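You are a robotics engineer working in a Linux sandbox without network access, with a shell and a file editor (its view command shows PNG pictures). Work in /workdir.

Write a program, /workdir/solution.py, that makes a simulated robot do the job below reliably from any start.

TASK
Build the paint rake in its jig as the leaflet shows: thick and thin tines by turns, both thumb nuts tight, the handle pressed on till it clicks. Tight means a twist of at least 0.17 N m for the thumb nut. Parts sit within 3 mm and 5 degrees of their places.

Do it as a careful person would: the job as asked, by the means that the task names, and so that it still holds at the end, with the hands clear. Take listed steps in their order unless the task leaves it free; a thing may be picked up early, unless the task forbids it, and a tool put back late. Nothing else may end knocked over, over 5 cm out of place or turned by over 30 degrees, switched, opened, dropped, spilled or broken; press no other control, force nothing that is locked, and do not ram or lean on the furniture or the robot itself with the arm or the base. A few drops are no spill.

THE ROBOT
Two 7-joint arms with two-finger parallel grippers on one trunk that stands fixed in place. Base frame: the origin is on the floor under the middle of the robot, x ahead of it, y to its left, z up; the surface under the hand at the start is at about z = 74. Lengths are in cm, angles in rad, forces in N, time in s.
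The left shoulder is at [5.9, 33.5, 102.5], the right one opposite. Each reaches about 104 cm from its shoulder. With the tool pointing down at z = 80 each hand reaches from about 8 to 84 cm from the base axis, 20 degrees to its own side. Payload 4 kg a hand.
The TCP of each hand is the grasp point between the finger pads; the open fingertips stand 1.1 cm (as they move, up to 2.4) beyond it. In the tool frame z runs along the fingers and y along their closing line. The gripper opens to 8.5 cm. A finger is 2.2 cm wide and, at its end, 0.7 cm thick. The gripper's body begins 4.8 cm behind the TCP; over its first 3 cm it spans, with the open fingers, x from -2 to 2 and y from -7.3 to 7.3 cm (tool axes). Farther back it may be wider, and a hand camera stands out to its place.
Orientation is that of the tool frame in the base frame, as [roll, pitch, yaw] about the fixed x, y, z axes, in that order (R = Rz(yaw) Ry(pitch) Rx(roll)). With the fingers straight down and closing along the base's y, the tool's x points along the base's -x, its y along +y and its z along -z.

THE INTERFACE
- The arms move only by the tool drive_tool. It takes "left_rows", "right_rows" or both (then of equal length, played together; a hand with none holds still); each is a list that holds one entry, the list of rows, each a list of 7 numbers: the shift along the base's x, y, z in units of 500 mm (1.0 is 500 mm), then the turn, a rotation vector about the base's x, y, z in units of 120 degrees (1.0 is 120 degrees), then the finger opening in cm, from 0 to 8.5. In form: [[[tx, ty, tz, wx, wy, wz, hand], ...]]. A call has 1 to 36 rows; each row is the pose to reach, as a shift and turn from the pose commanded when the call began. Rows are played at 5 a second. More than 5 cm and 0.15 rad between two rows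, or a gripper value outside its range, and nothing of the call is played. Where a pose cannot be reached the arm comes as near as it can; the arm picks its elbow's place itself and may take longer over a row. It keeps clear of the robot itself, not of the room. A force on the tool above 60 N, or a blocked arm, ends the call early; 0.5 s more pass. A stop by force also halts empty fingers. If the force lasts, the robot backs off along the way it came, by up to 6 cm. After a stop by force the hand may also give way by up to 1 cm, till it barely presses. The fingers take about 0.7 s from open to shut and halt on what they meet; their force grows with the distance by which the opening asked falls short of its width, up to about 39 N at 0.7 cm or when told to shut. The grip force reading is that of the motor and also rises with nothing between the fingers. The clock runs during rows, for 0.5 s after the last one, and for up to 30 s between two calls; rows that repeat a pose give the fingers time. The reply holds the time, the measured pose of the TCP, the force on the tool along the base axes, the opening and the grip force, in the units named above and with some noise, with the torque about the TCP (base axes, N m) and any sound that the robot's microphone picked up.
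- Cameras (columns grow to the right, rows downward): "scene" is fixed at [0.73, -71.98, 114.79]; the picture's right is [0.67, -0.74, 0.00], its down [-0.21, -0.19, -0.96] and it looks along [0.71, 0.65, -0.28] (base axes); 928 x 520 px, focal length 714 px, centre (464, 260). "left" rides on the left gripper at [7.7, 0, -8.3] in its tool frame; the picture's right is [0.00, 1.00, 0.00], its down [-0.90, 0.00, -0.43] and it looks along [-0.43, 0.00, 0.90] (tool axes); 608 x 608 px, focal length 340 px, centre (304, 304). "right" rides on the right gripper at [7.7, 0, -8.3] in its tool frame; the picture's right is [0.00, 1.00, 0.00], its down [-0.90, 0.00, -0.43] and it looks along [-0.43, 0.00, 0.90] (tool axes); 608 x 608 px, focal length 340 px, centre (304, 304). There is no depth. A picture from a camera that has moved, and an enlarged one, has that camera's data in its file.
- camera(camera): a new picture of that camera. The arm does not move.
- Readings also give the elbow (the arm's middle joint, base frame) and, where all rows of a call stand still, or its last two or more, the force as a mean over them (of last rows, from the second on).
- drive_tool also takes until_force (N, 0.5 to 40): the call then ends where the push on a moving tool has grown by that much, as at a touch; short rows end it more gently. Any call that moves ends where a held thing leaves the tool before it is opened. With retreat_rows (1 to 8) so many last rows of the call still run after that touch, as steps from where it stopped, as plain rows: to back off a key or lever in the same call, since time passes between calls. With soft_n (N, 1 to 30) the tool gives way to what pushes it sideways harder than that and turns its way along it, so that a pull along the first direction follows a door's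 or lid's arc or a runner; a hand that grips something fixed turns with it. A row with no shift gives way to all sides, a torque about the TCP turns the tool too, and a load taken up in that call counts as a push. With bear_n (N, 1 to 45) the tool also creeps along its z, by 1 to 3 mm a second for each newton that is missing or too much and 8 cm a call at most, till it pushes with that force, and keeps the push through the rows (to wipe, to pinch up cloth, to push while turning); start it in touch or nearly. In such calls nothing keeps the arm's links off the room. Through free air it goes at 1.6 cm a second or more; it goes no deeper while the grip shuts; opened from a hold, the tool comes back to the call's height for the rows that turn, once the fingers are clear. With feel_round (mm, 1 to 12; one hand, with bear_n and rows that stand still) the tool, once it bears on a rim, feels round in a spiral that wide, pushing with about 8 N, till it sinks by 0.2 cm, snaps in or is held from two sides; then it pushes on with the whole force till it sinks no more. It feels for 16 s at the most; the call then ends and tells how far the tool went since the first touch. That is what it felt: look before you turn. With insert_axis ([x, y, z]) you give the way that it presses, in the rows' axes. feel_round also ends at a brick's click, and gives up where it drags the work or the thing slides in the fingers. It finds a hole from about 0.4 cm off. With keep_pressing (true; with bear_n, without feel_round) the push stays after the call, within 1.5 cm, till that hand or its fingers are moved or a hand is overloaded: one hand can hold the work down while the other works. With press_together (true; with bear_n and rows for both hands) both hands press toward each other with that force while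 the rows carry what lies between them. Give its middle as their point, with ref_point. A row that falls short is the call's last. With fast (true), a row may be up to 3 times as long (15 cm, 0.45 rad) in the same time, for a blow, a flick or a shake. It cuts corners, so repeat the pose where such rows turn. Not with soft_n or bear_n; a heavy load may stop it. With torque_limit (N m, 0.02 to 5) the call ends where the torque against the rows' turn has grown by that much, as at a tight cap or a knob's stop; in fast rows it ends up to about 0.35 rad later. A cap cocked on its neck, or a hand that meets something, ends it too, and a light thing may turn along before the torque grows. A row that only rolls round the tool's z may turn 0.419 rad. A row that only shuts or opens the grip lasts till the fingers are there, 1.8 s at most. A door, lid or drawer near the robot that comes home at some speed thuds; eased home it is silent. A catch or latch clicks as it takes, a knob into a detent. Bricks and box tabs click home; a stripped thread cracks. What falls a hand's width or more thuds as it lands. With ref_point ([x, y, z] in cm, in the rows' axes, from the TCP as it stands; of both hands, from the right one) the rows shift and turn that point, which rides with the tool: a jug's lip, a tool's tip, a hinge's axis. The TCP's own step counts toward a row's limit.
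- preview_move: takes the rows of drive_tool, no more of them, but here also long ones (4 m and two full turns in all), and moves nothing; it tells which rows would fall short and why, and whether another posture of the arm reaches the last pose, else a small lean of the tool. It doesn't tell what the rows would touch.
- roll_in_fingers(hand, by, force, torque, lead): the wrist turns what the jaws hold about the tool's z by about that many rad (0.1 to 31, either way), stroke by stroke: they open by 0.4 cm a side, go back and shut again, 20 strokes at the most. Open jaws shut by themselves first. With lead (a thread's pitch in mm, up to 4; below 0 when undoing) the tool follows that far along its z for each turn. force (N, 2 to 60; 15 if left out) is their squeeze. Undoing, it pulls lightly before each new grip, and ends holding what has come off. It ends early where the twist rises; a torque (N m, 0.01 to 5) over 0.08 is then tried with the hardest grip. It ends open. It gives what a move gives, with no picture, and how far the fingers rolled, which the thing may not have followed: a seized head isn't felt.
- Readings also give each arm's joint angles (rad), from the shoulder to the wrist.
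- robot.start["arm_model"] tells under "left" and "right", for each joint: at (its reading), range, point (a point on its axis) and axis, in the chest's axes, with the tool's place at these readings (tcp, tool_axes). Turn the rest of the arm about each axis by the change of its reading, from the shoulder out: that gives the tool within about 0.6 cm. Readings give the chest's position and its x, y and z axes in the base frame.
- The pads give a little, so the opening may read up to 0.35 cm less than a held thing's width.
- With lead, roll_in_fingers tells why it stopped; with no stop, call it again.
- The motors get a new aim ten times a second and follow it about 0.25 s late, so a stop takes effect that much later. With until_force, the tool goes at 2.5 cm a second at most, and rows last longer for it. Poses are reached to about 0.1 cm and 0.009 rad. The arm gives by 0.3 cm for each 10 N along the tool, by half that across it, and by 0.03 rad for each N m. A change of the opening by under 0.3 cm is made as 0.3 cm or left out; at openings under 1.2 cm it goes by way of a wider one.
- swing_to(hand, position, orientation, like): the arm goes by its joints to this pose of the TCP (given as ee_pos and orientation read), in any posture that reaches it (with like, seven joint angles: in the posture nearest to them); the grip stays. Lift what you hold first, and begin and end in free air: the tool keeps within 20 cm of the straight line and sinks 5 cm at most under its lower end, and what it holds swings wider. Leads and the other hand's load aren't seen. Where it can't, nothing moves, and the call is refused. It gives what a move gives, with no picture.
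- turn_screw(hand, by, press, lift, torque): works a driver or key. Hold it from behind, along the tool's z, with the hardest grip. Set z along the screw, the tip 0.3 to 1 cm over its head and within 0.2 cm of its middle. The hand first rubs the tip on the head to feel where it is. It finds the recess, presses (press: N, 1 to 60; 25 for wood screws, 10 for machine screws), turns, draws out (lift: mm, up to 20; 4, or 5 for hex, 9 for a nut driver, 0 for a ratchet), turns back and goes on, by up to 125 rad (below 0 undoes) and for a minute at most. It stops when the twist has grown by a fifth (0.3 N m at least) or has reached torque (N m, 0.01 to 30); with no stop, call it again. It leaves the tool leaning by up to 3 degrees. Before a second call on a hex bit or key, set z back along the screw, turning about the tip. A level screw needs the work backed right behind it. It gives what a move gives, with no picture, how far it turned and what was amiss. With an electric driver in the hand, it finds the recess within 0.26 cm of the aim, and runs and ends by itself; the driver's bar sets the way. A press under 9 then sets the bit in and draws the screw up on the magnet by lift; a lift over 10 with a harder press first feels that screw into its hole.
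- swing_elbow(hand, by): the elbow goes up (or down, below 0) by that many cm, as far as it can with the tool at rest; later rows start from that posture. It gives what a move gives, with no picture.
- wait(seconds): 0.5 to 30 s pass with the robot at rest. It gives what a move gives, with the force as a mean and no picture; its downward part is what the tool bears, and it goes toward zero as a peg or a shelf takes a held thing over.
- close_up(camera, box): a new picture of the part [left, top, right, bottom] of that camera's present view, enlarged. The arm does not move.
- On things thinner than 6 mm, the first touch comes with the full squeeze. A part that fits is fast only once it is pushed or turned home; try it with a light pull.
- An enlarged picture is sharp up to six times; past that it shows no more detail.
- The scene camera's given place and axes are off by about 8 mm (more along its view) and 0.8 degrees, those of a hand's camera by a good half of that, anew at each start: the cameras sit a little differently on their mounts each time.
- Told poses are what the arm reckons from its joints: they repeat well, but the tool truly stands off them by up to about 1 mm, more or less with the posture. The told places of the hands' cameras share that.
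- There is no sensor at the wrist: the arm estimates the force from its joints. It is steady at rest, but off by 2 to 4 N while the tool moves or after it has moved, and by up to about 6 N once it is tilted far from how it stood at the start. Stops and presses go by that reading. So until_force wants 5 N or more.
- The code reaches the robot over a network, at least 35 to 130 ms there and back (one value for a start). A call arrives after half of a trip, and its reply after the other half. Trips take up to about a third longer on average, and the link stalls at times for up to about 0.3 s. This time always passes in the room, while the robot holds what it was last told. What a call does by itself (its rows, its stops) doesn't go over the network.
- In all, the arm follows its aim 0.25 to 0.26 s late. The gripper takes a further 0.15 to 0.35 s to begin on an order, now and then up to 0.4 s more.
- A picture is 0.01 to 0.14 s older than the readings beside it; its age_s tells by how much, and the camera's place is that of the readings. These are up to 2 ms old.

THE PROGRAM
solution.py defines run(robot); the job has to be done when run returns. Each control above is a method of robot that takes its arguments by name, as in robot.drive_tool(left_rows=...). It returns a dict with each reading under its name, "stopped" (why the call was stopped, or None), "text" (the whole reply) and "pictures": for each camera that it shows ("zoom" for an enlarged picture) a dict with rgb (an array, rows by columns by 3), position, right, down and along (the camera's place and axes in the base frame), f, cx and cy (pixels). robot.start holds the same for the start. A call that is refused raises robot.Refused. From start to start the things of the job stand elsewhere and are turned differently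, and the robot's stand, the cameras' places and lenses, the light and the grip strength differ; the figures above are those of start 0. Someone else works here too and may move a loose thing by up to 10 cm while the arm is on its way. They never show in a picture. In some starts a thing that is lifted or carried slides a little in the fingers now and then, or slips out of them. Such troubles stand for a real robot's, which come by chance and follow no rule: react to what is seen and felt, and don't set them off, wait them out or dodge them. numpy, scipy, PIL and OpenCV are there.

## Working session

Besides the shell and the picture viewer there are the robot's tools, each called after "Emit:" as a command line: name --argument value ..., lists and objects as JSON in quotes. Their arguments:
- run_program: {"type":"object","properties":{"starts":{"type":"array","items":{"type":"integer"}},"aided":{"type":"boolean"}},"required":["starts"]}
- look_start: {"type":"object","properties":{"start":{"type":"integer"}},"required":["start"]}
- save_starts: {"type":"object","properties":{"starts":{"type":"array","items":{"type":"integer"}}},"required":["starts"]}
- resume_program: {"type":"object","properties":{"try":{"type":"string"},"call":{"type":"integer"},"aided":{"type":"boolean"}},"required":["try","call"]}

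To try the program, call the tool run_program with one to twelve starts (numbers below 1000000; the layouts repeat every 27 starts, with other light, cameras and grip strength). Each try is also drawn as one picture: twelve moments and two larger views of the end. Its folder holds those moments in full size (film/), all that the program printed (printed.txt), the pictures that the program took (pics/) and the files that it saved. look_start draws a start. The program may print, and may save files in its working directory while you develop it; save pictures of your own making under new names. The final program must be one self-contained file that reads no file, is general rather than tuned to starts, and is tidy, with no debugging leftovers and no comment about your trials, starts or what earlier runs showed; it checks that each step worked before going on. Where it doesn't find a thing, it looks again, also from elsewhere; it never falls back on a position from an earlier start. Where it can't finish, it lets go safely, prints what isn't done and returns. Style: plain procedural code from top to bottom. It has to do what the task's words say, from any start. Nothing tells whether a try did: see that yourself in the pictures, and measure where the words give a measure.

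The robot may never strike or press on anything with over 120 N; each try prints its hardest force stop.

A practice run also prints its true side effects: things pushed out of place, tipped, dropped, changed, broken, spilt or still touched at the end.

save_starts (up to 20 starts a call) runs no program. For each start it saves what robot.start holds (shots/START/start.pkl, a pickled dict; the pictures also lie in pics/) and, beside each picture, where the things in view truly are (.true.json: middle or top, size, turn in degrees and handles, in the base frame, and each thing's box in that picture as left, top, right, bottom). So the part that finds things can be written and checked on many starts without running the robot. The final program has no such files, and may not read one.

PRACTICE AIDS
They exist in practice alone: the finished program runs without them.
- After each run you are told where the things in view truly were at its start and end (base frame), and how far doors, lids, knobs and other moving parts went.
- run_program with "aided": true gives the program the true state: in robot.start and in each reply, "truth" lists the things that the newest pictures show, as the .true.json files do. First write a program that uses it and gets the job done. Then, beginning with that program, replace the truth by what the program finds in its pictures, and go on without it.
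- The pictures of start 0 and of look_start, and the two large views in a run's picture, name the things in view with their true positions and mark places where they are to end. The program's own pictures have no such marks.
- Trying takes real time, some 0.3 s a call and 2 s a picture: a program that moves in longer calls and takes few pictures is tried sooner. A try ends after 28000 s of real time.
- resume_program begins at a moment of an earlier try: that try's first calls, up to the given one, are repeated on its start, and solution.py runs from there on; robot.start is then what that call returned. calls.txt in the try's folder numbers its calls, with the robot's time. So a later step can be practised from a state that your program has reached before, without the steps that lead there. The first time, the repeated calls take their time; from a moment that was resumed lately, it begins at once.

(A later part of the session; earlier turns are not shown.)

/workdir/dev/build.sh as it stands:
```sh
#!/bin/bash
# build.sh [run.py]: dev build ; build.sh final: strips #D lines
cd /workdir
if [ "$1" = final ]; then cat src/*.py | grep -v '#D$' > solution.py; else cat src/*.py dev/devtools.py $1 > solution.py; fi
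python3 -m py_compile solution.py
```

```bash
cd /workdir; cat src/40_pick.py src/50_seat.py
```

```text
# ---------------------------------------------------------------- picking up and putting down

# Where a kind is gripped for mounting (points of its own frame, the best first), its width there,
# and how far the fingertips should reach past that point.
GRIPS = {
    "spine": ([(u, 0, 0.7) for u in (0, 2, -2, 4, -4, 6, -6)], 2.6, 0.5),
    "clamp": ([(u, 0, 0.5) for u in (0, 2, -2, 4, -4, 6, -6)], 2.6, 0.32),
    "nut": ([(0, 0, 0.6)], 2.45, 0.35),
    "thick": ([(0, 0, 0.5)], 1.2, 0.3),
    "thin": ([(0, 0, 0.5)], 1.2, 0.3),
    "handle": ([(0, 0, 5.8)], 2.7, 1.0),
}
# The same for a part that lies on its side.
SIDE_GRIPS = {
    "spine": ([(u, 0, 0.7) for u in (4, -4, 6, -6, 2, -2)], 1.4, 0.8),
    "clamp": ([(u, 0, 0.5) for u in (4, -4, 6, -6, 2, -2)], 1.0, 0.8),
    "nut": ([(0, 0, 0.6)], 2.45, 0.5),
    "thick": ([(0, 0, -1.5), (0, 0, -2.2)], 0.72, 0.35),
    "thin": ([(0, 0, -1.5), (0, 0, -2.2)], 0.41, 0.3),
    "handle": ([(0, 0, 1.1)], 2.8, 1.0),
}
HELD_FIRM = (0.08, 0.1, 0.05, 0.02, 0.03, 0.02)
HELD_LOOSE = (0.7, 0.2, 0.7, 0.1, 0.3, 0.1)


def slant_of(thing, r):
    """The angle by which a tool with these axes is off from straight above the thing's top."""
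    return angle_between(-r[:, 2], thing["r"][:, 2])


def ready_to_mount(thing, r):
    return slant_of(thing, r) < (0.07 if thing["kind"] == "nut" else 0.35)


def ways_in(hand, thing, awkward):
    """Directions from which the fingers may come at a thing."""
    if OTHER[hand] in held:
        return [-thing["r"][:, 2]]
    faces = np.vstack([thing["r"].T, -thing["r"].T])[[1, 2, 4, 5] if thing["kind"] in BARS else [2, 5]]
    outward = bearing(thing["p"] - shoulder[hand])
    leans, sides = ((0.3, 0.6, 0.85, 1.1), np.arange(8) * np.pi / 4) if awkward else ((0.15, 0.3, 0.45), (0, 0.7, -0.7, 1.6, -1.6))
    return [way for way in faces if way[2] < -0.7] + [-UP] + [leaning(outward + side, lean) for lean in leans for side in sides]


def grip_spots(thing, r, awkward):
    """Where a tool with these axes may grip a thing, as (cost, the place of the fingertips, width)."""
    kind, across = thing["kind"], abs(r[:, 1] @ thing["r"])
    from_side = across[2] > across[1] if kind in BARS else slant_of(thing, r) > 0.9
    points, width, past = (SIDE_GRIPS if from_side else GRIPS)[kind]
    spots_on = [(point, width) for point in points]
    if awkward and kind in BARS:
        spots_on += [((u, *points[0][1:]), width) for u in (8, -8, 11, -11)]
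    elif awkward and from_side and kind != "nut":
        spots_on += [((0, 0, z), 2.7) for z in (5.0, 6.8)] if kind == "handle" else [((0, 0, 0.5), 1.2), ((0, 0, -3.2), width)]
    askew = np.arccos(min(across.max(), 1)) if kind in BARS else 0
    return [(6 * askew + 0.2 * rank + 4 * short + abs(aside), place_of(thing, point) + r @ (aside, 0, past - short),
             width + 2.4 * np.sin(askew))
            for rank, (point, width) in enumerate(spots_on) for aside in ((0, 0.6, -0.6) if awkward else [0])
            for short in (0, 0.1, 0.2, 0.4, 0.7) if short < past - 0.05]


def grip_choices(hand, thing, awkward):
    """Ways to grip a thing where it is, as (cost, place, axes, width), the cheapest first."""
    axis = thing["r"][:, 0 if thing["kind"] in BARS else 2]
    choices = []
    for z in ways_in(hand, thing, awkward):
        end_on = abs(z @ axis) > 0.99
        for x in [thing["r"] @ heading(k * np.pi / 8) for k in range(16)] if end_on else (axis, -axis):
            r = frame(x, z)
            roll = twist(hand, middle_of(thing), r)
            cost = 3 * angle_between(z, -UP) + 3 * (not ready_to_mount(thing, r)) + 0.3 * x[1] * SIDE[hand] + 0.15 * roll ** 2
            for more, tips, width in grip_spots(thing, r, awkward) if abs(roll) < TWIST_LIMIT - 0.1 else []:
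                p = tips - fingertips(width) * z
                if all(ARM_FOLD < stretch(hand, q, r) < ARM_REACH for q in (p, p - 7 * z)):
                    choices.append((cost + more, p, r, width))
    return sorted(choices, key=lambda choice: choice[0])


def best_grip(hand, thing, obstacles, awkward=False):
    """The cheapest grip with room for the fingers, as (cost, place, axes, width, opening), or None."""
    obstacles = [other for other in obstacles if np.linalg.norm(other["p"] - thing["p"]) < 65]
    best = None
    for cost, p, r, width in grip_choices(hand, thing, awkward)[:3000 if awkward else 600]:
        if best and cost > best[0]:
            break
        if clearance(hand_body(p, r, width), obstacles) < 0.08 or not reachable(hand, p, r):
            continue
        for spare in (1.6, 0.9, 0.5):
            room = clearance(hand_body(p - 0.4 * r[:, 2], r, width + spare), obstacles, 0.5)
            worth = cost + 6 * (0.5 - room) + 0.5 / spare
            if room > 0.1 and (not best or worth < best[0]):
                best = worth, p, r, width, width + spare
    return best


def look_again(thing, views, reach=1.0, slack=FREE):
    """Refit a thing that should be where it was; tells whether it is."""
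    found = fit(thing, views, reach, slack, others=others_than(thing))
    note('look',thing,found) #D
    if fits_well(found):
        thing.update(found)
    return fits_well(found)


def take_hold(hand, thing):
    p, r = tool(hand)
    held[hand] = thing, (thing["p"] - p) @ r, r.T @ thing["r"]


def check_hold(hand):
    """Measure how the held thing sits in the fingers; gives the picture.

    One picture tells distance poorly, so the last measure counts strongly unless the thing has slid."""
    thing = held[hand][0]
    view = enlarged(hand, skin(thing), 0.8)
    bare = dict(view, moving=view["moving"][:1])
    p, r = tool(hand)
    firm = fit(thing, [bare], 0.3, HELD_FIRM, r)
    slid = fit(thing, [bare], 1.2, HELD_LOOSE, r)
    note('hold',thing,firm,tool(hand)[1],[bare]) #D
    if not fits_well(firm, 0.1) and not fits_well(slid, 0.1):
        view = enlarged(hand, skin(thing), 4)
        bare, pads = dict(view, moving=view["moving"][:1]), p + 1.7 * r[:, 2]
        for pivot in [turn(angle * r[:, 1]) for angle in (0, 0.3, -0.3, 0.6, -0.6, 0.9, -0.9)]:
            guess = part(thing["kind"], pads + pivot @ (thing["p"] - pads), pivot @ thing["r"])
            slid = max(slid, fit(guess, [bare], 1.2, HELD_LOOSE, r), key=lambda one: one["score"])
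    moved = np.linalg.norm(firm["p"] - thing["p"]) > 0.15 or slid["score"] > firm["score"] + 0.04
    if moved: note('hold',thing,slid,tool(hand)[1],[bare]) #D
    found = slid if moved and slid["score"] > firm["score"] - 0.04 else firm
    if not fits_well(found):
        raise Mishap("the %s is not seen in the fingers" % thing["kind"])
    thing.update(found)
    take_hold(hand, thing)
    return dict(view, moving=bare["moving"] + [dict(thing)])


def come_in(hand, p, r, beside):
    """Move the open fingers the last stretch to a pose, feeling for anything in their way."""
    for _ in range(3):
        if not drive(hand, p - tool(hand)[0], step=0.4, until_force=10)["stopped"]:
            return settle(hand, p, r, [(0, 0, 2)], 0.06, 2)
        if np.linalg.norm(p - tool(hand)[0]) < 0.35:
            return
        drive(hand, -0.5 * r[:, 2])
    drive(hand, -3 * r[:, 2])
    raise Mishap("the fingers met something beside the %s" % beside)


def grasp(hand, thing):
    """Come up to a thing, which the other hand may be holding, and shut the fingers on it."""
    def plan():
        obstacles = others_than(thing) + [hand_body(*tool(OTHER[hand]), opening(OTHER[hand]))]
        return best_grip(hand, thing, obstacles) or best_grip(hand, thing, obstacles, awkward=True)

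    views = []
    for back in (7.0, 3.0):
        grip = plan()
        if grip is None:
            raise Mishap("no room to grip the %s" % thing["kind"])
        _, p, r, width, gap = grip
        travel(hand, p - back * r[:, 2], r, gap)
        views.append(enlarged(hand, skin(thing), 1.5))
        found = look_again(thing, views, 0.8, (0.5, 0.5, 0.15, 0.05, 0.05, 0.1))
        if not found or thing["kind"] in BORE and colour_share(thing, views, others_than(thing)) < 0.1:
            raise Mishap("the %s is not where it was" % thing["kind"])
        if OTHER[hand] in held:
            take_hold(OTHER[hand], thing)
    log('  grasp',hand,thing['kind'],'colour',[round(colour_share(dict(thing,kind=k),views,others_than(thing)),2) for k in ([thing['kind']]+[k for k in BORE if k!=thing['kind']]*(thing['kind'] in BORE))],'cost %.1f'%grip[0],'z',r[:,2],'tips',own(thing,p+fingertips(width)*r[:,2]),'gap',round(gap,1)) #D
    _, p, r, width, gap = plan() or grip
    travel(hand, p - 3 * r[:, 2], r, gap)
    settle(hand, p - 2 * r[:, 2], r, [(0, 0, 2)], 0.06, 3)
    come_in(hand, p, r, thing["kind"])
    if abs(set_fingers(hand, 0) - width) > min(0.7, width / 2):
        set_fingers(hand, gap)
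        drive(hand, -3 * r[:, 2])
        raise Mishap("the fingers missed the %s" % thing["kind"])
    take_hold(hand, thing)


def pick(hand, thing):
    """Grasp a thing and lift it, drawing it back first where something is above it."""
    grasp(hand, thing)
    p, r = tool(hand)
    lift = UP * (5.0 if thing["kind"] in BORE else 3.0)
    if slant_of(thing, r) > 0.35 and min(room_at(hand, p + k * lift, r) for k in (0.3, 0.6, 1)) < 0:
        drive(hand, 0.3 * UP - 4 * r[:, 2])
    drive(hand, lift)
    check_hold(hand)


def let_go(hand, spare=1.2, back=3.0):
    held.pop(hand, None)
    set_fingers(hand, min(opening(hand) + spare, 8.5))
    drive(hand, -back * tool(hand)[1][:, 2])


def put_down(hand):
    """Set the held thing on a free spot that both hands reach, as near to a steady rest as the gripper allows."""
    thing, grip_p, grip_r = held[hand]
    lying = thing["kind"] in (*BORE, "handle") and slant_of(thing, tool(hand)[1]) > 0.35

    def righting(top):
        return swing(top, unit(flat(top)) if lying else UP * np.sign(top[2]) if thing["kind"] == "nut" else UP)

    turns = []
    for yaw, share in product(np.arange(0, 2 * np.pi, np.pi / 6), (1, 0.85, 0.7, 0.55, 0.4, 0)):
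        needed = righting(pointing(yaw) @ grip_r[:, 2])
        r = turn(share * needed) @ pointing(yaw)
        gripper, load = bodies_at(hand, -r @ grip_p, r, opening(hand) + 1)
        height = max(0.2 - skin(gripper)[:, 2].min(), -skin(load)[:, 2].min())
        fall = height + skin(load)[:, 2].min()
        turns.append(((1 - share) * np.linalg.norm(needed) + 2 * fall + 0.03 * wrap(yaw) ** 2, height, r))
    spots_near = sorted(product(range(36, 49, 4), range(-24, 25, 4)), key=lambda xy: np.hypot(xy[0] - 44, xy[1] - 16 * SIDE[hand]))
    for (_, height, r), spot in product(sorted(turns, key=lambda choice: choice[0])[:24], spots_near):
        p = at_height(spot, table["z"] + height) - r @ grip_p
        if reachable(hand, p, r) and all(clearance(body, others_than(), 3, floor=False) >= 3 for body in bodies_at(hand, p, r)):
            break
    else:
        raise Mishap("no free spot for the %s" % thing["kind"])
    travel(hand, p + 4 * UP, r)
    drive(hand, -4.1 * UP, step=0.3, until_force=6)
    let_go(hand, 1.0, 4.0)
    thing["r"] = turn(righting(thing["r"][:, 2])) @ thing["r"]
    thing["p"] = thing["p"] + UP * (table["z"] - skin(thing)[:, 2].min())


def meeting_poses(giver):
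    """Poses that hold the thing out with its top toward the other hand, the handiest first."""
    _, grip_p, grip_r = held[giver]
    apart = unit(UP + grip_r[:, 2])
    poses = []
    for ahead, height, aside, roll in product((42, 48), (85, 90, 96, 103), (0, 0.35, -0.35, 0.7, -0.7), range(16)):
        r = frame(UP, heading(aside - SIDE[giver] * np.pi / 2)) @ turn(UP * roll * np.pi / 8) @ frame([1, 1, 0], apart).T
        p = np.array([ahead, 0, height]) - r @ grip_p
        downward = r @ (UP - grip_r[:, 2]) @ [0.2, 0, -1]
        if r[2, 2] < 0.1 and reachable(giver, p, r):
            cramped = 0.1 * max(38 - stretch(giver, p, r), 0) + 0.15 * twist(giver, p, r) ** 2
            poses.append((0.05 * height + abs(aside) - 3 * downward + cramped, p, r))
    return [pose[1:] for pose in sorted(poses, key=lambda pose: pose[0])]


def hand_over(giver):
    """Pass the held thing to the other hand, which takes it by its top; tells whether there is a way to."""
    taker = OTHER[giver]
    park(taker)
    for p, r in meeting_poses(giver)[:200]:
        gripper, load = bodies_at(giver, p, r)
        if room_at(giver, p, r, enough=3) >= 3:
            grip = best_grip(taker, load, others_than() + [gripper])
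            if grip and clearance(hand_body(*grip[1:3], grip[4]), others_than(), 3) >= 3:
                break
    else:
        return False
    travel(giver, p, r)
    check_hold(giver)
    grasp(taker, held[giver][0])
    let_go(giver, 1.5, 7.0)
    park(giver)
    check_hold(taker)
    return True


# ---------------------------------------------------------------- setting a part into its place

# For each kind: what it goes onto, at which height of that, and how far over its seat it first meets it.
SEATS = {"spine": ("jig", POCKET_FLOOR, 0.8), "thick": ("spine", 1.4, 4.0), "thin": ("spine", 1.4, 4.0),
         "clamp": ("spine", 2.4, 2.1), "nut": ("spine", 3.4, 1.1), "handle": ("clamp", 1.0, 1.4)}
LEADS = {"spine": [(-11, 0, 0), (11, 0, 0)], "clamp": [(x, 0, 0) for x in STUDS], "nut": [(0, 0, 0)],
         "thick": [(0, 0, -4)], "thin": [(0, 0, -4)], "handle": [(0, 0, 0)]}
HOVER = 0.5


def seat_of(kind, along):
    """A part of that kind as it would sit in its place."""
    base = all_of(SEATS[kind][0])[0]
    return part(kind, place_of(base, (along, 0, SEATS[kind][1])), base["r"])


def fallen_into_place(kind, along):
    """The loose part that has slipped onto its stud or pin, or None."""
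    seat = seat_of(kind, along)
    for thing in filter(is_loose, all_of(kind)):
        if (abs(middle_of(thing) - middle_of(seat)) < (0.4, 0.4, 1.0)).all() and abs(thing["r"][2, 2]) > 0.97:
            return thing
    return None


def tool_for(hand, seat, like):
    """The pose, with axes like the given ones, that has the held thing in the seat."""
    _, grip_p, grip_r = held[hand]
    x = like @ grip_r[:, 0]
    if seat["kind"] in BARS:
        x = seat["r"][:, 0] * np.sign(x @ seat["r"][:, 0])
    r = frame(x, seat["r"][:, 2]) @ grip_r.T
    return seat["p"] - r @ grip_p, r


def seating_axes(hand, seat):
    """The tool's axes that suit the seat best."""
    across = bearing(seat["r"][:, 0])
    choices = []
    for yaw in across + np.arange(0, 2 * np.pi, np.pi / 4 if seat["kind"] in ("nut", "handle") else np.pi):
        p, r = tool_for(hand, seat, pointing(yaw))
        high = p + UP * (SEATS[seat["kind"]][2] + 2)
        room = clearance(hand_body(high, r, opening(hand) + 1), others_than())
        if reachable(hand, high, r) and room > 0.5:
            choices.append((abs(twist(hand, p, r)) + 0.01 * r[0, 0], len(choices), r))
    return min(choices)[2] if choices else None


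def line_up(hand, along):
    """Hold the part just over its place; gives the tool's pose with the part seated."""
    kind = held[hand][0]["kind"]
    base, lift = all_of(SEATS[kind][0])[0], SEATS[kind][2] + HOVER
    seat = seat_of(kind, along)
    r = seating_axes(hand, seat)
    if r is None:
        raise Mishap("the place of the %s is out of reach" % kind)
    p, r = tool_for(hand, seat, r)
    shown = place_of(seat, LEADS[kind]) + UP * SEATS[kind][2]
    offsets = [(-4, 3, -8), (1, -3, -2)] if kind in BARS else [(-7, 0, -3), (0, 5, -2), (0, -5, -2)]
    views = []
    for q in [p + UP * lift + r @ offset for offset in offsets]:
        if len(views) < 2 - (kind in BORE) and reachable(hand, q, r) and room_at(hand, q, r) > 0.8:
            travel(hand, q, r)
            views.append(enlarged(hand, shown, 3))
            see_base(base, views)
    for _ in range(3):
        p, r = tool_for(hand, seat_of(kind, along), r)
        travel(hand, p + UP * lift, r)
        settle(hand, p + UP * lift, r, held[hand][1] + LEADS[kind] @ held[hand][2].T, 0.1, 2)
        before = own(seat_of(kind, along), place_of(held[hand][0], LEADS[kind]))
        view = check_hold(hand)
        if kind in BORE:
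            see_base(base, views + [view])
        if abs(own(seat_of(kind, along), place_of(held[hand][0], LEADS[kind])) - before).max() < 0.2:
            break
    p, r = tool_for(hand, seat_of(kind, along), r)
    miss = settle(hand, p + UP * lift, r, held[hand][1] + LEADS[kind] @ held[hand][2].T, 0.03)
    log('settled',round(miss,3)) #D
    return p, r


def see_base(base, views):
    if not look_again(base, views, 0.6, (0.4, 0.4, 0.1, 0.01, 0.01, 0.03)):
        raise Mishap("the %s is not where it was" % base["kind"])


def short_of(hand, p):
    return tool(hand)[0][2] - p[2]


def lower_in(hand, along, aim, enough):
    """Lower the held part toward aim cm over its seat, again and again till it gets lower than enough."""
    kind = held[hand][0]["kind"]
    for attempt in range(4):
        p, r = line_up(hand, along)
        drive(hand, -UP * (short_of(hand, p) - aim), step=0.2, until_force=8)
        log('short',round(short_of(hand,p),2),(tool(hand)[0]-p)@r,force(hand)) #D
        if short_of(hand, p) < enough:
            return
        drive(hand, UP * (SEATS[kind][2] + HOVER + 0.3 - short_of(hand, p)))
    raise Mishap("the %s does not go into its place" % kind)


def is_seated(thing, along, views):
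    seat = seat_of(thing["kind"], along)
    return (look_again(thing, views, 0.8, (0.3, 0.3, 0.5, 0.03, 0.03, 0.03)) and abs(thing["p"] - seat["p"]).max() < 0.25
            and angle_between(thing["r"][:, 2], seat["r"][:, 2]) < 0.06)


def sits_right(hand, thing, along):
    """Look, from where the hand is and from beside that, whether a part sits in its place."""
    thing.update(seat_of(thing["kind"], along))
    p, r = tool(hand)
    views = [enlarged(hand, skin(thing), 1.0)]
    for offset in ((-6, 0, -1), (0, 5, -1), (0, -5, -1)):
        if len(views) < 2 and reachable(hand, p + r @ offset, r) and room_at(hand, p + r @ offset, r) > 0.8:
            travel(hand, p + r @ offset, r)
            views.append(enlarged(hand, skin(thing), 1.0))
    return is_seated(thing, along, views)
```

```bash
cd /workdir; cat src/55_fasten.py src/60_jig.py src/70_job.py; cat dev/j1.py dev/r3.py dev/r5.py dev/devtools.py
```

```text
# ---------------------------------------------------------------- the thumb nuts and the handle

PITCH = 0.1
FREE_TURNS = 4.5            # a nut has not met the clamp bar yet after these
SNUG, TIGHT = 0.26, 0.38    # N m, well over the twist asked for, as the wrist reads it roughly
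NUT_GAP = 3.8


def see_nut(hand, nut, views=()):
    views = [*views, enlarged(hand, skin(nut), 1.5)]
    if not look_again(nut, views, 0.6, (0.15, 0.15, 0.4, 0.01, 0.01, 0.01)):
        for place in [place for place, thing in mounted.items() if thing is nut]:
            del mounted[place]
        raise Mishap("a nut is not seen on its stud")


def nut_grip(nut):
    return nut["p"] + UP * (0.35 + fingertips(2.45))


def come_to_nut(hand, nut):
    """Bring the open fingers round a nut that is on its stud."""
    r = pointing(bearing(nut["p"] - shoulder[hand]))
    travel(hand, nut_grip(nut) + r @ (-5, 0, -6), r, NUT_GAP + 0.5)
    views = [enlarged(hand, skin(nut), 1.5)]
    travel(hand, nut_grip(nut) + 3 * UP, r)
    see_nut(hand, nut, views)
    settle(hand, nut_grip(nut) + 2 * UP, r, [(0, 0, 2)], 0.06, 3)
    come_in(hand, nut_grip(nut), r, "nut")


def roll_nut(hand, nut, turns, torque=SNUG):
    """Screw the nut between the fingers down by so many turns; tells whether the twist rose to the torque first."""
    goal = nut["turns"] + turns
    for _ in range(6):
        reply = call("roll_in_fingers", hand=hand, by=2 * np.pi * min(goal - nut["turns"], 2), force=15,
                     torque=torque, lead=10 * PITCH)
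        asked[hand] = opening(hand)
        rolled = abs(reply["fingers rolled"]) / (2 * np.pi)
        nut.update(p=nut["p"] - UP * PITCH * rolled, turns=nut["turns"] + rolled)
        see_nut(hand, nut)
        settle(hand, nut_grip(nut), frame(tool(hand)[1][:, 0], -UP), [(0, 0, 2)], 0.05, 4)
        if "torque asked for" in (reply["stopped"] or ""):
            return True
        if goal - nut["turns"] < 0.05:
            break
    return False


def put_nut_on(along):
    """Set a nut on its stud and screw it most of the way down."""
    bring_jig_near()
    nut = mounted.get(("nut", along)) or fallen_into_place("nut", along)
    if nut and nut.get("turns", 0) > FREE_TURNS - 0.05:
        return
    if nut:
        hand, seat = "right", seat_of("nut", along)
        nut.update(p=middle_of(nut) - UP * MIDDLE["nut"], r=seat["r"])
        park("left")
        come_to_nut(hand, nut)
        nut["turns"] = np.clip(FREE_TURNS + 1 - (nut["p"] - seat["p"])[2] / PITCH, 0, FREE_TURNS - 0.1)
    else:
        hand = fetch("nut", along)
        lower_in(hand, along, 0.5, 0.95)
        nut = held.pop(hand)[0]
        nut["turns"] = 0
    mounted["nut", along] = nut
    roll_nut(hand, nut, FREE_TURNS - nut["turns"])
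    drive(hand, 4 * UP)


def tighten_nuts():
    """Screw the nuts down by turns, so that neither tips the clamp bar, till both are tight."""
    for along in STUDS:
        put_nut_on(along)
    park("left")
    snug, tight = set(), set()
    for along in STUDS * 10:
        nut = mounted["nut", along]
        come_to_nut("right", nut)
        if roll_nut("right", nut, 0.75):
            snug.add(along)
            if len(snug) == 2:
                roll_nut("right", nut, 0.18, TIGHT)
                tight.add(along)
        log('tighten',along,snug,tight,round(nut['turns'],2),'height',round(nut['p'][2]-seat_of('nut',along)['p'][2],2)) #D
        drive("right", 4 * UP)
        if along in tight and not sits_right("right", nut, along):
            raise Mishap("a nut is not down on the clamp bar")
        if len(tight) == 2:
            return
    raise Mishap("the nuts do not come tight")


def press_handle_on():
    """Press the handle onto its pin till it clicks."""
    if ("handle", 0) in mounted:
        return
    bring_jig_near()
    handle = fallen_into_place("handle", 0)
    if handle:
        hand = "left"
        park("right")
        grasp(hand, handle)
    else:
        hand = fetch("handle", 0)
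        handle = held[hand][0]
        lower_in(hand, 0, 0.1, 0.6)
    held.pop(hand)
    clicked = any("heard" in drive(hand, -1.5 * UP, step=0.1, until_force=push)["text"] for push in (24, 32, 40))
    if clicked:
        handle.update(seat_of("handle", 0))
        mounted["handle", 0] = handle
    let_go(hand, 1.5, 5.0)
    if not clicked:
        raise Mishap("the handle does not click")


# ---------------------------------------------------------------- sliding the jig

LOW = 0.25      # the height of fingertips that push the jig by the edge of its plate


def within_reach(jig, margin=0.0):
    """Whether the left hand reaches all holes and the pin, and the right one has room to turn both nuts."""
    work = [("left", u, 16) for u in HOLES["thick"]] + [("left", 0, 20)] + [("right", u, 16) for u in STUDS]
    if any(stretch(hand, place_of(jig, (u, 0, z)), pointing(0)) > ARM_REACH - margin for hand, u, z in work):
        return False
    return all(clearance(hand_body(place_of(jig, (u, 0, 12)), pointing(yaw), NUT_GAP), all_of("leaflet"), 5) > 2 + margin
               for u in STUDS for yaw in np.arange(-1.5, 1.6, 0.5))


def slid_by(thing, shift):
    return dict(thing, p=thing["p"] + shift)


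def push_pose(jig, before, shift):
    """A hand, pose and opening with which both fingertips push the jig, already slid by before, by shift."""
    way, length = unit(shift), np.linalg.norm(shift)
    rake = list(mounted.values())
    rest = others_than(jig, *rake)
    jig, rake = slid_by(jig, before), [slid_by(thing, before) for thing in rake]
    steps = [way * s for s in np.linspace(0, length, int(length / 2) + 2)]
    least = min(1.0, clearance(jig, rest, floor=False) - 0.05)
    if any(clearance(slid_by(jig, step), rest, floor=False) < least for step in steps):
        return None
    if abs(way @ jig["r"][:, 1]) > 0.5:
        faces = [(-3.96, LOW, 8.5)]
    else:
        faces = [(-12.72, 3.8, 2.6)] + ([] if rake else [(9.27, 3.8, 2.6)]) + [(-13.48, LOW, 5.5)]
    hands = sorted(HANDS, key=lambda hand: np.linalg.norm(jig["p"] - shoulder[hand]))
    for on_post, on_plate in zip((0.18, 0.3, 0.1, 0, -0.1, -0.2, -0.35), (0.03, -0.08, 0.1, 0.15, -0.2, 0.2, -0.35)):
        for (distance, height, gap), hand, facing in product(faces, hands, (1, -1)):
            lean = on_plate if height == LOW else on_post
            r = frame(facing * way, leaning(bearing(way), lean))
            tips = jig["p"] + way * (distance - 1.1 - 0.6) + UP * (height + 1.1 * abs(np.sin(lean)))
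            p = tips - fingertips(gap) * r[:, 2]
            gripper = hand_body(p, r, gap)
            if (all(reachable(hand, q, r) for q in (p + 6 * UP, p + shift + 6 * UP))
                    and clearance(gripper, [jig], floor=False) > 0.25 and clearance(gripper, rake, floor=False) >= 1
                    and all(clearance(slid_by(gripper, step), rest, floor=False) > 0.7 for step in steps)):
                return hand, p, r, gap
    return None


def next_push(jig, will_do):
    """The first of at most two pushes, along the jig and across it, that bring it to a place that will do."""
    ticks = np.arange(-22.0, 23.0)
    for u, v in sorted(product(ticks, ticks), key=lambda uv: np.abs(uv).sum() + 3 * np.count_nonzero(uv)):
        legs = [leg for leg in (u * flat(jig["r"][:, 0]), v * flat(jig["r"][:, 1])) if leg.any()]
        if legs and will_do(slid_by(jig, sum(legs))):
            for first, *second in (legs, legs[::-1]):
                pose = push_pose(jig, np.zeros(3), first)
                if pose and all(push_pose(jig, first, leg) for leg in second):
                    return first, pose
    raise Mishap("no free way to slide the jig")


def see_jig(hand):
    jig = all_of("jig")[0]
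    outward = bearing(jig["p"] - shoulder[hand])
    views = [view for yaw in (-0.8, 0.8) for view in view_from(hand, jig["p"] + 3 * UP, 26, outward + yaw)]
    found = fit(jig, views, 2.0, ON_TABLE, others=others_than(jig))
    found = fit(found, views, 0.5, ON_TABLE, others=others_than(jig))
    note('jig',jig,found) #D
    if not fits_well(found):
        raise Mishap("the jig is not where it was")
    move_jig_to(found)


def push_along(hand, p, shift):
    """Push slowly from p on by shift, keeping the fingertips at their height; gives how far they went."""
    way, length = unit(shift), np.linalg.norm(shift)
    stops = 0
    for k in range(int(length) + 8):
        off = tool(hand)[0] - p
        if length - off @ way < 0.25 or stops == 3:
            break
        ahead = way * min(length - off @ way + 0.1, 0.6 if k < 6 else 2)
        level = UP * np.clip(0.03 * force(hand)[2] - off[2], -0.3, 0.3)
        stops += bool(drive(hand, ahead + level, step=0.2, until_force=40)["stopped"])
    return (tool(hand)[0] - p) @ way


def slide_jig(done, will_do):
    """Push the jig over the table till it is at a place that counts as done; will_do is the stricter aim."""
    jig = all_of("jig")[0]
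    for _ in range(6):
        if done(jig):
            return
        hand = next_push(jig, will_do)[1][0]
        park(OTHER[hand])
        see_jig(hand)
        shift, (hand, p, r, gap) = next_push(jig, will_do)
        log('push',hand,shift,p,r[:,2],gap) #D
        park(OTHER[hand])
        travel(hand, p + 5 * UP, r, gap)
        settle(hand, p + 4 * UP, r, within=0.1, tries=2)
        come_in(hand, p, r, "jig")
        move_jig_to(slid_by(jig, unit(shift) * max(push_along(hand, p, shift + 0.6 * unit(shift)) - 0.6, 0)))
        drive(hand, -1.8 * unit(shift))
        drive(hand, 6 * UP)
        see_jig(hand)
    if not done(jig):
        raise Mishap("the jig does not slide to where it should")


def bring_jig_near():
    if held and not within_reach(all_of("jig")[0]):
        put_down(*held)
    slide_jig(within_reach, lambda jig: within_reach(jig, 1.0))


def put_jig_back():
    home = all_of("jig")[0]["home"]
    slide_jig(lambda jig: np.linalg.norm(jig["p"] - home) < 2.5, lambda jig: np.linalg.norm(jig["p"] - home) < 1.2)


# ---------------------------------------------------------------- the job

NAMES = {"spine": "the spine", "thick": "a thick tine", "thin": "a thin tine", "clamp": "the clamp bar",
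         "nut": "a thumb nut", "handle": "the handle"}
ATTEMPTS = 8


def easiest(kind):
    """The loose part of that kind that is best taken next, and the hand for it. One on the rake comes first."""
    usual = "left" if kind in BORE else "right"
    choices = []
    for thing in filter(is_loose, all_of(kind)):
        in_the_way = clearance(thing, mounted.values(), floor=False) < 1
        for awkward in (False, True):
            grips = [(best_grip(hand, thing, others_than(thing), awkward), hand) for hand in HANDS]
            choices += [(grip[0] + 3 * (hand != usual) + 10 * awkward - 20 * in_the_way, hand, thing) for grip, hand in grips if grip]
            if any(grip for grip, _ in grips):
                break
    if not choices:
        raise Mishap("%s is not found where a hand can grip it" % NAMES[kind])
    return min(choices, key=lambda choice: choice[0])[1:]


def fetch(kind, along):
    """Get a part into a hand so that it can be mounted; gives that hand."""
    for _ in range(6):
        if not held:
            hand, thing = easiest(kind)
            park(OTHER[hand])
            pick(hand, thing)
        (hand, (thing, _, _)), = held.items()
        r = tool(hand)[1]
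        if ready_to_mount(thing, r) and seating_axes(hand, seat_of(kind, along)) is not None:
            return hand
        if kind == "nut" or slant_of(thing, r) < 0.9 or not hand_over(hand):
            put_down(hand)
    raise Mishap("%s cannot be gripped the right way" % NAMES[kind])


def lay_in(kind, along):
    """Put the spine, a tine or the clamp bar in its place."""
    bring_jig_near()
    hand = fetch(kind, along)
    thing = held[hand][0]
    lower_in(hand, along, -0.1, 0.8 if kind in BORE else 0.25)
    let_go(hand, 1.0, 4.0)
    if not sits_right(hand, thing, along):
        raise Mishap("%s does not sit right" % NAMES[kind])
    mounted[kind, along] = thing


def survey():
    if not is_set_up():
        take_stock(set_up_cameras())
    if not all_of("jig"):
        raise Mishap("the jig is not found")
    all_of("jig")[0]["home"] = all_of("jig")[0]["p"].copy()


def secure_handle():
    """Lay the handle on the table if it lies so near the board's edge that a jolt would send it rolling."""
    bring_jig_near()
    for board, handle in product(all_of("board"), all_of("handle")):
        inside = (SHAPES["board"]["solids"][0][1] - abs(own(board, middle_of(handle))))[:2].min()
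        if not held and 0 < inside < 2.5 and abs(handle["r"][2, 2]) < 0.1:
            pick(*easiest("handle"))
    if held:
        put_down(*held)


def inspect_rake():
    """Look whether the finished rake still sits in the jig as it should."""
    jig = all_of("jig")[0]
    hand = min(HANDS, key=lambda hand: np.linalg.norm(jig["p"] - shoulder[hand]))
    park(OTHER[hand])
    outward = bearing(jig["p"] - shoulder[hand])
    views = [view for side in (-1.2, 0, 1.2)
             for view in view_from(hand, jig["p"] + 9 * UP, 27, outward + side / 2, leaning(outward + side, 0.4), 15)]
    for (kind, along), thing in mounted.items():
        if kind not in BORE and not is_seated(thing, along, views):
            raise Mishap("%s is not seen in its place" % NAMES[kind])


def keep_trying(step, *arguments):
    """Do a step; after a mishap, look at everything anew and begin it again."""
    for attempt in range(ATTEMPTS):
        try:
            if attempt and is_set_up():
                look_round(3 * (attempt % 3))
                if held and attempt % 2 == 0:
                    put_down(*held)
            return step(*arguments)
        except Mishap as mishap:
            reason = str(mishap)
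            log('MISHAP t%.0f'%now['t'],reason); print('t%.0f'%now['t'],arguments,reason); give_up_early() #D
    raise Trouble(reason)


def leave_safely():
    """Set down what a hand holds and take both hands away from the work."""
    for _ in range(3):
        try:
            park_both()
            if held:
                put_down(*held)
            return park_both()
        except Mishap as mishap:
            print("While clearing the hands: %s." % mishap)


def run(the_robot):
    global robot
    robot = the_robot
    take_readings(robot.start)
    for hand in HANDS:
        asked[hand] = 8.5
        shoulder[hand] = np.array([5.9, 33.5 * SIDE[hand], 102.5])
    steps = [("find the parts", survey), ("keep the handle from rolling off", secure_handle), ("lay the spine in the jig", lay_in, "spine", 0)]
    steps += [("put in a %s tine" % kind, lay_in, kind, along) for kind in HOLES for along in HOLES[kind]]
    steps += [("lay the clamp bar on", lay_in, "clamp", 0)]
    steps += [("screw a thumb nut on", put_nut_on, along) for along in STUDS]
    steps += [("tighten the thumb nuts", tighten_nuts), ("press the handle on", press_handle_on),
              ("slide the jig back to its place", put_jig_back), ("look the rake over", inspect_rake)]
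    try:
        while steps:
            log('=====',steps[0][0],steps[0][2:]) #D
            keep_trying(*steps[0][1:])
            steps.pop(0)
        print("The rake is built.")
    except Trouble as trouble:
        print("Stopped: %s. Not done: %s." % (trouble, "; ".join(step[0] for step in steps)))
    leave_safely()
exec(open('/workdir/dev/lib.py').read())
def world(s):
    things.clear();mounted.clear();held.clear()
    seen=[]
    for cam in ('scene','left','right'):
      for t in json.load(open(f'/workdir/shots/{s}/pics/000_{cam}.true.json'))['things']:
        if 'centre' not in t or t['centre'] in seen: continue
        seen.append(t['centre'])
        c=np.array(t['centre']);r=turn(UP*np.radians(t.get('yaw',0)))
        if t['name']=='parts board': things.append(part('rack' if c[2]>75.5 else 'board',at_height(c,74),r))
        elif t['name']=='leaflet':
            things.append(part('leaflet',at_height(c-r[:,1]*6.5,74),r@turn([-0.3,0,0])))
        elif t['name'] in KIND:
            k=KIND[t['name']]
            if k=='handle': r=frame(UP,r[:,0])
            things.append(part(k,c-r[:,2]*CEN[k],r))
if __name__=='__main__':
  for s in range(27):
    world(s); jig=all_of('jig')[0]; home=jig['p'].copy(); out=[]; t0=time.time()
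    try:
        while not within_reach(jig):
            sh,(h,p,r,g)=next_push(jig,lambda j:within_reach(j,1.0)); out.append((h[0],sh[:2].round(0).tolist(),g,round(float(r[:,2]@unit(sh)),2))); move_jig_to(slid_by(jig,sh))
        things[:]=[t for t in things if t['kind'] not in NEEDED]
        for k in ('spine','clamp','handle'):
            t=seat_of(k,0); things.append(t); mounted[k,0]=t
        for u in STUDS: t=seat_of('nut',u); things.append(t); mounted['nut',u]=t
        out.append('back')
        while np.linalg.norm(jig['p']-home)>2.5:
            sh,(h,p,r,g)=next_push(jig,lambda j:np.linalg.norm(j['p']-home)<1.2); out.append((h[0],sh[:2].round(0).tolist(),g,round(float(r[:,2]@unit(sh)),2))); move_jig_to(slid_by(jig,sh))
    except Mishap as e: out.append(e)
    print(s,home[:2].round(0),len(all_of('leaflet')),out,'%.1fs'%(time.time()-t0))
def run(bot):
    real_run(bot); save_state('state.pkl')
real_run=run
MAX_MISHAPS=9
def run(bot):
    rng=np.random.default_rng(int(abs(bot.start['pictures']['scene']['position'][0])*1e4)+SEED)
    sab=Saboteur(bot); count={}
    def nxt(kind):
        count[kind]=count.get(kind,0)+1
        if rng.random()<CHANCE.get(kind,0) and sum(v for k,v in count.items() if k=='drops')<DROPS:
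            count['drops']=count.get('drops',0)+1
            return rng.uniform(1,{'nut':45,'handle':50}.get(kind,42))
    sab.next=nxt
    real_run(sab); save_state('state.pkl')
SEED=0; DROPS=5; CHANCE=dict(spine=.5,thick=0,thin=0,clamp=.6,nut=.4,handle=.6)


import pickle,time
np.set_printoptions(precision=2,suppress=True,linewidth=200)
NOTES=[];LOGF=open('log.txt','w')
def log(*a): print(*a,file=LOGF,flush=True)
ELB=open('elbow.txt','w')
def swivel(h):
    p,r=tool(h); n=unit(p-31*r[:,2]-shoulder[h]); e=np.array(now[h+'_elbow'])-shoulder[h]; up=UP-n*n[2]
    return np.degrees(np.arctan2(SIDE[h]*np.cross(e,up)@n,e@up))
def trace(control,arguments,reply):
    h='left' if 'left_rows' in arguments or arguments.get('hand')=='left' else 'right'
    print(control[:5],'%.0f'%now['t'],h,tool(h)[0].round(0),'z',tool(h)[1][:,2].round(1),'elbow',np.round(now[h+'_elbow']),'sw %.0f'%swivel(h),'tw %.2f'%twist(h,*tool(h)),np.array(now[h+'_joint angles']).round(1),file=ELB,flush=True)
    extra=[l for l in reply['text'].split('\n') if not l.startswith(('left_','right_','chest','t:')) and 'joints allow' not in l and 'so far' not in l]
    h='left' if 'left_rows' in arguments or arguments.get('hand')=='left' else 'right'
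    opts={k:v for k,v in arguments.items() if not k.endswith('rows')}
    if extra or opts or reply['stopped']: log('  call',control,opts,'t',now['t'],h,tool(h)[0],'F',force(h),'op',opening(h),(reply['stopped'] or '')[:60],extra)
def note(tag,old,new,axes=np.eye(3),views=None):
    log('t%.0f'%now['t'],tag,old['kind'],'p',new['p'],'d',(new['p']-old['p'])@axes,'rot',np.degrees(turn_between(old['r'],new['r'])@axes),'s%.2f n%d'%(new['score'],new.get('count',0)),'#%d'%len(NOTES))
    if views is None:
        import sys
        views=sys._getframe(1).f_locals['views']
    NOTES.append(1)
    pickle.dump(dict(tag=tag,old=dict(old),new=dict(new),views=[{k:({} if k=='blurred' else v) for k,v in w.items() if k!='tint'} for w in views],things=[dict(t) for t in others_than(old)]),open('n%03d.pkl'%(len(NOTES)-1),'wb'))
def begin(bot):
    global robot
    robot=bot
    if 'right' not in bot.start.get('pictures',{}): bot.start['pictures']={h:{'f':340.} for h in HANDS}
    now.update({k:v for k,v in bot.start.items() if k!='pictures'})
    for h in HANDS:
        asked[h]=8.5 if opening(h)>8.3 else (0 if now[h+'_finger_force']>10 else opening(h))
        shoulder[h]=np.array([5.9,33.5*SIDE[h],102.5])
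STOCK=[];MISH=[]
def dump_views(views,name='stock'):
    pickle.dump(dict(views=[{k:({} if k=='blurred' else v) for k,v in w.items() if k!='tint'} for w in views],things=things,mounted=mounted,held=held,table=table,table_tint=table_tint),open(name+'%d.pkl'%len(STOCK),'wb')); STOCK.append(1)
def give_up_early():
    MISH.append(1); save_state('state%d.pkl'%len(MISH))
    if len(MISH)>=MAX_MISHAPS: raise Trouble('dev stop')
MAX_MISHAPS=5
def save_state(name):
    pickle.dump(dict(things=things,mounted=mounted,held=held,mount=mount,told_mount=told_mount,table=table,table_tint=table_tint,asked=asked),open(name,'wb'))
def load_state(name):
    S=pickle.load(open(name,'rb'))
    things.extend(S['things']);held.update(S['held']);mounted.update(S.get('mounted',{}));mount.update(S['mount']);told_mount.update(S['told_mount']);table.update(S['table']);table_tint.update(S['table_tint']);asked.update(S['asked'])

class Saboteur:
    """Lets a held thing go after a set carrying distance (dev only)."""
    def __init__(s,bot): s.bot=bot; s.left=None; s.next=lambda kind:None; s.cur=None; s.truth={}
    def __getattr__(s,n): return getattr(s.bot,n)
    def camera(s,**kw):
        rep=s.bot.camera(**kw)
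        T=rep.get('truth')
        if T:
            T=T['things'] if isinstance(T,dict) and 'things' in T else T
            if isinstance(T,dict): T=sum([v['things'] if isinstance(v,dict) else v for v in T.values()],[])
            for t in T: s.truth[t['name'],tuple(np.round(t.get('centre',[0,0,0]),0))]=t
        return rep
    def drive_tool(s,**kw):
        if len(held)==1:
            (hand,(thing,_,_)),=held.items()
            if thing is not s.cur: s.cur=thing; s.left=s.next(thing['kind'])
            if s.left is not None and list(kw)==[hand+'_rows']:
                rows=np.array(kw[hand+'_rows'][0]); d=np.cumsum(np.linalg.norm(np.diff(np.vstack([np.zeros(3),rows[:,:3]*50]),axis=0),axis=1))
                if d[-1]>s.left:
                    k=int(np.argmax(d>s.left)); rows=rows[:k+3]; rows[max(k-1,0):,6]=opening(hand)+1.2
                    s.bot.drive_tool(**{hand+'_rows':[rows.tolist()]})
                    rep=s.bot.drive_tool(**{hand+'_rows':[[[0,0,0,0,0,0,rows[-1,6]]]]})
                    log('SABOTAGE',thing['kind'],np.array(rep[hand+'_ee_pos'])); print('drop',thing['kind'],np.array(rep[hand+'_ee_pos']).round(0))
                    asked[hand]=rows[-1,6]; s.left=None; s.cur=None
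                    return dict(rep,stopped='the held thing left the tool')
                s.left-=d[-1]
        return s.bot.drive_tool(**kw)
real_run=run
```

```bash
cd /workdir; timeout 550 python3 dev/j1.py
```

```text
0 [60.  6.] 0 [('l', [-9.0, 1.0], 2.6, 0.18), 'back', ('l', [8.0, -1.0], 2.6, 0.18)] 0.1s
1 [56. -1.] 0 ['back'] 0.0s
2 [60.  4.] 0 ['back'] 0.0s
3 [64. 14.] 0 [('l', [-6.0, -8.0], 8.5, 0.03), 'back', ('l', [5.0, 7.0], 8.5, 0.15)] 0.1s
4 [64. -6.] 0 [('r', [-7.0, 5.0], 2.6, 0.18), 'back', ('r', [7.0, -4.0], 2.6, 0.18)] 0.0s
5 [58.  6.] 0 [('l', [-7.0, 0.0], 2.6, 0.18), 'back', ('l', [6.0, -0.0], 2.6, 0.18)] 0.0s
6 [66.  2.] 0 [('l', [-12.0, 0.0], 2.6, 0.18), 'back', ('l', [11.0, -0.0], 2.6, 0.18)] 0.1s
7 [56.  3.] 0 [('l', [-1.0, -2.0], 2.6, 0.18), 'back'] 0.1s
8 [59.  0.] 0 [('l', [-3.0, -4.0], 2.6, 0.18), 'back', ('r', [2.0, 3.0], 2.6, 0.18)] 0.0s
9 [54. -1.] 0 ['back'] 0.0s
10 [63. 12.] 0 [('l', [-12.0, -9.0], 2.6, 0.18), 'back', ('l', [11.0, 9.0], 2.6, 0.18)] 0.2s
11 [54. 10.] 0 [('l', [-5.0, 1.0], 2.6, 0.18), 'back', ('l', [4.0, -1.0], 2.6, 0.18)] 0.0s
12 [61.  6.] 0 [('l', [-10.0, 1.0], 2.6, 0.18), 'back', ('l', [9.0, -1.0], 2.6, 0.18)] 0.1s
13 [60. 10.] 0 [('l', [-15.0, 1.0], 8.5, 0.03), 'back', ('l', [14.0, -1.0], 8.5, 0.15)] 0.2s
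14 [56.  6.] 0 ['back'] 0.0s
15 [65.  5.] 0 [('l', [-11.0, -7.0], 2.6, 0.18), 'back', ('r', [10.0, 7.0], 2.6, 0.18)] 0.1s
16 [63. -8.] 0 [('r', [-9.0, 4.0], 2.6, 0.18), 'back', ('r', [8.0, -3.0], 2.6, 0.18)] 0.0s
17 [59.  1.] 0 [('l', [-3.0, 1.0], 2.6, 0.18), 'back', ('l', [2.0, -1.0], 2.6, 0.18)] 0.0s
18 [60.  0.] 0 [('r', [-1.0, 2.0], 2.6, 0.18), 'back'] 0.1s
19 [66. 13.] 0 [('l', [-20.0, 1.0], 2.6, 0.18), 'back', ('l', [19.0, -1.0], 2.6, 0.18)] 0.2s
20 [64. -8.] 0 [('r', [-12.0, -3.0], 2.6, 0.18), 'back', ('r', [11.0, 3.0], 2.6, 0.18)] 0.1s
21 [60.  3.] 0 [('l', [-7.0, -2.0], 2.6, 0.18), 'back', ('l', [6.0, 1.0], 2.6, 0.18)] 0.0s
22 [62.  7.] 0 [('l', [-11.0, 4.0], 2.6, 0.18), 'back', ('l', [10.0, -3.0], 2.6, 0.18)] 0.1s
23 [62. -4.] 1 [('r', [-7.0, 1.0], 2.6, 0.18), 'back', ('r', [6.0, -1.0], 2.6, 0.18)] 0.0s
24 [53.  1.] 0 ['back'] 0.0s
25 [65. -3.] 0 [('r', [-7.0, 4.0], 2.6, 0.18), 'back', ('l', [6.0, -4.0], 2.6, 0.18)] 0.0s
26 [60.  9.] 0 [('l', [-11.0, 0.0], 2.6, 0.18), 'back', ('l', [10.0, -0.0], 2.6, 0.18)] 0.1s
```

```bash
cd /workdir; dev/build.sh dev/r3.py
```

```text
(no output)
```

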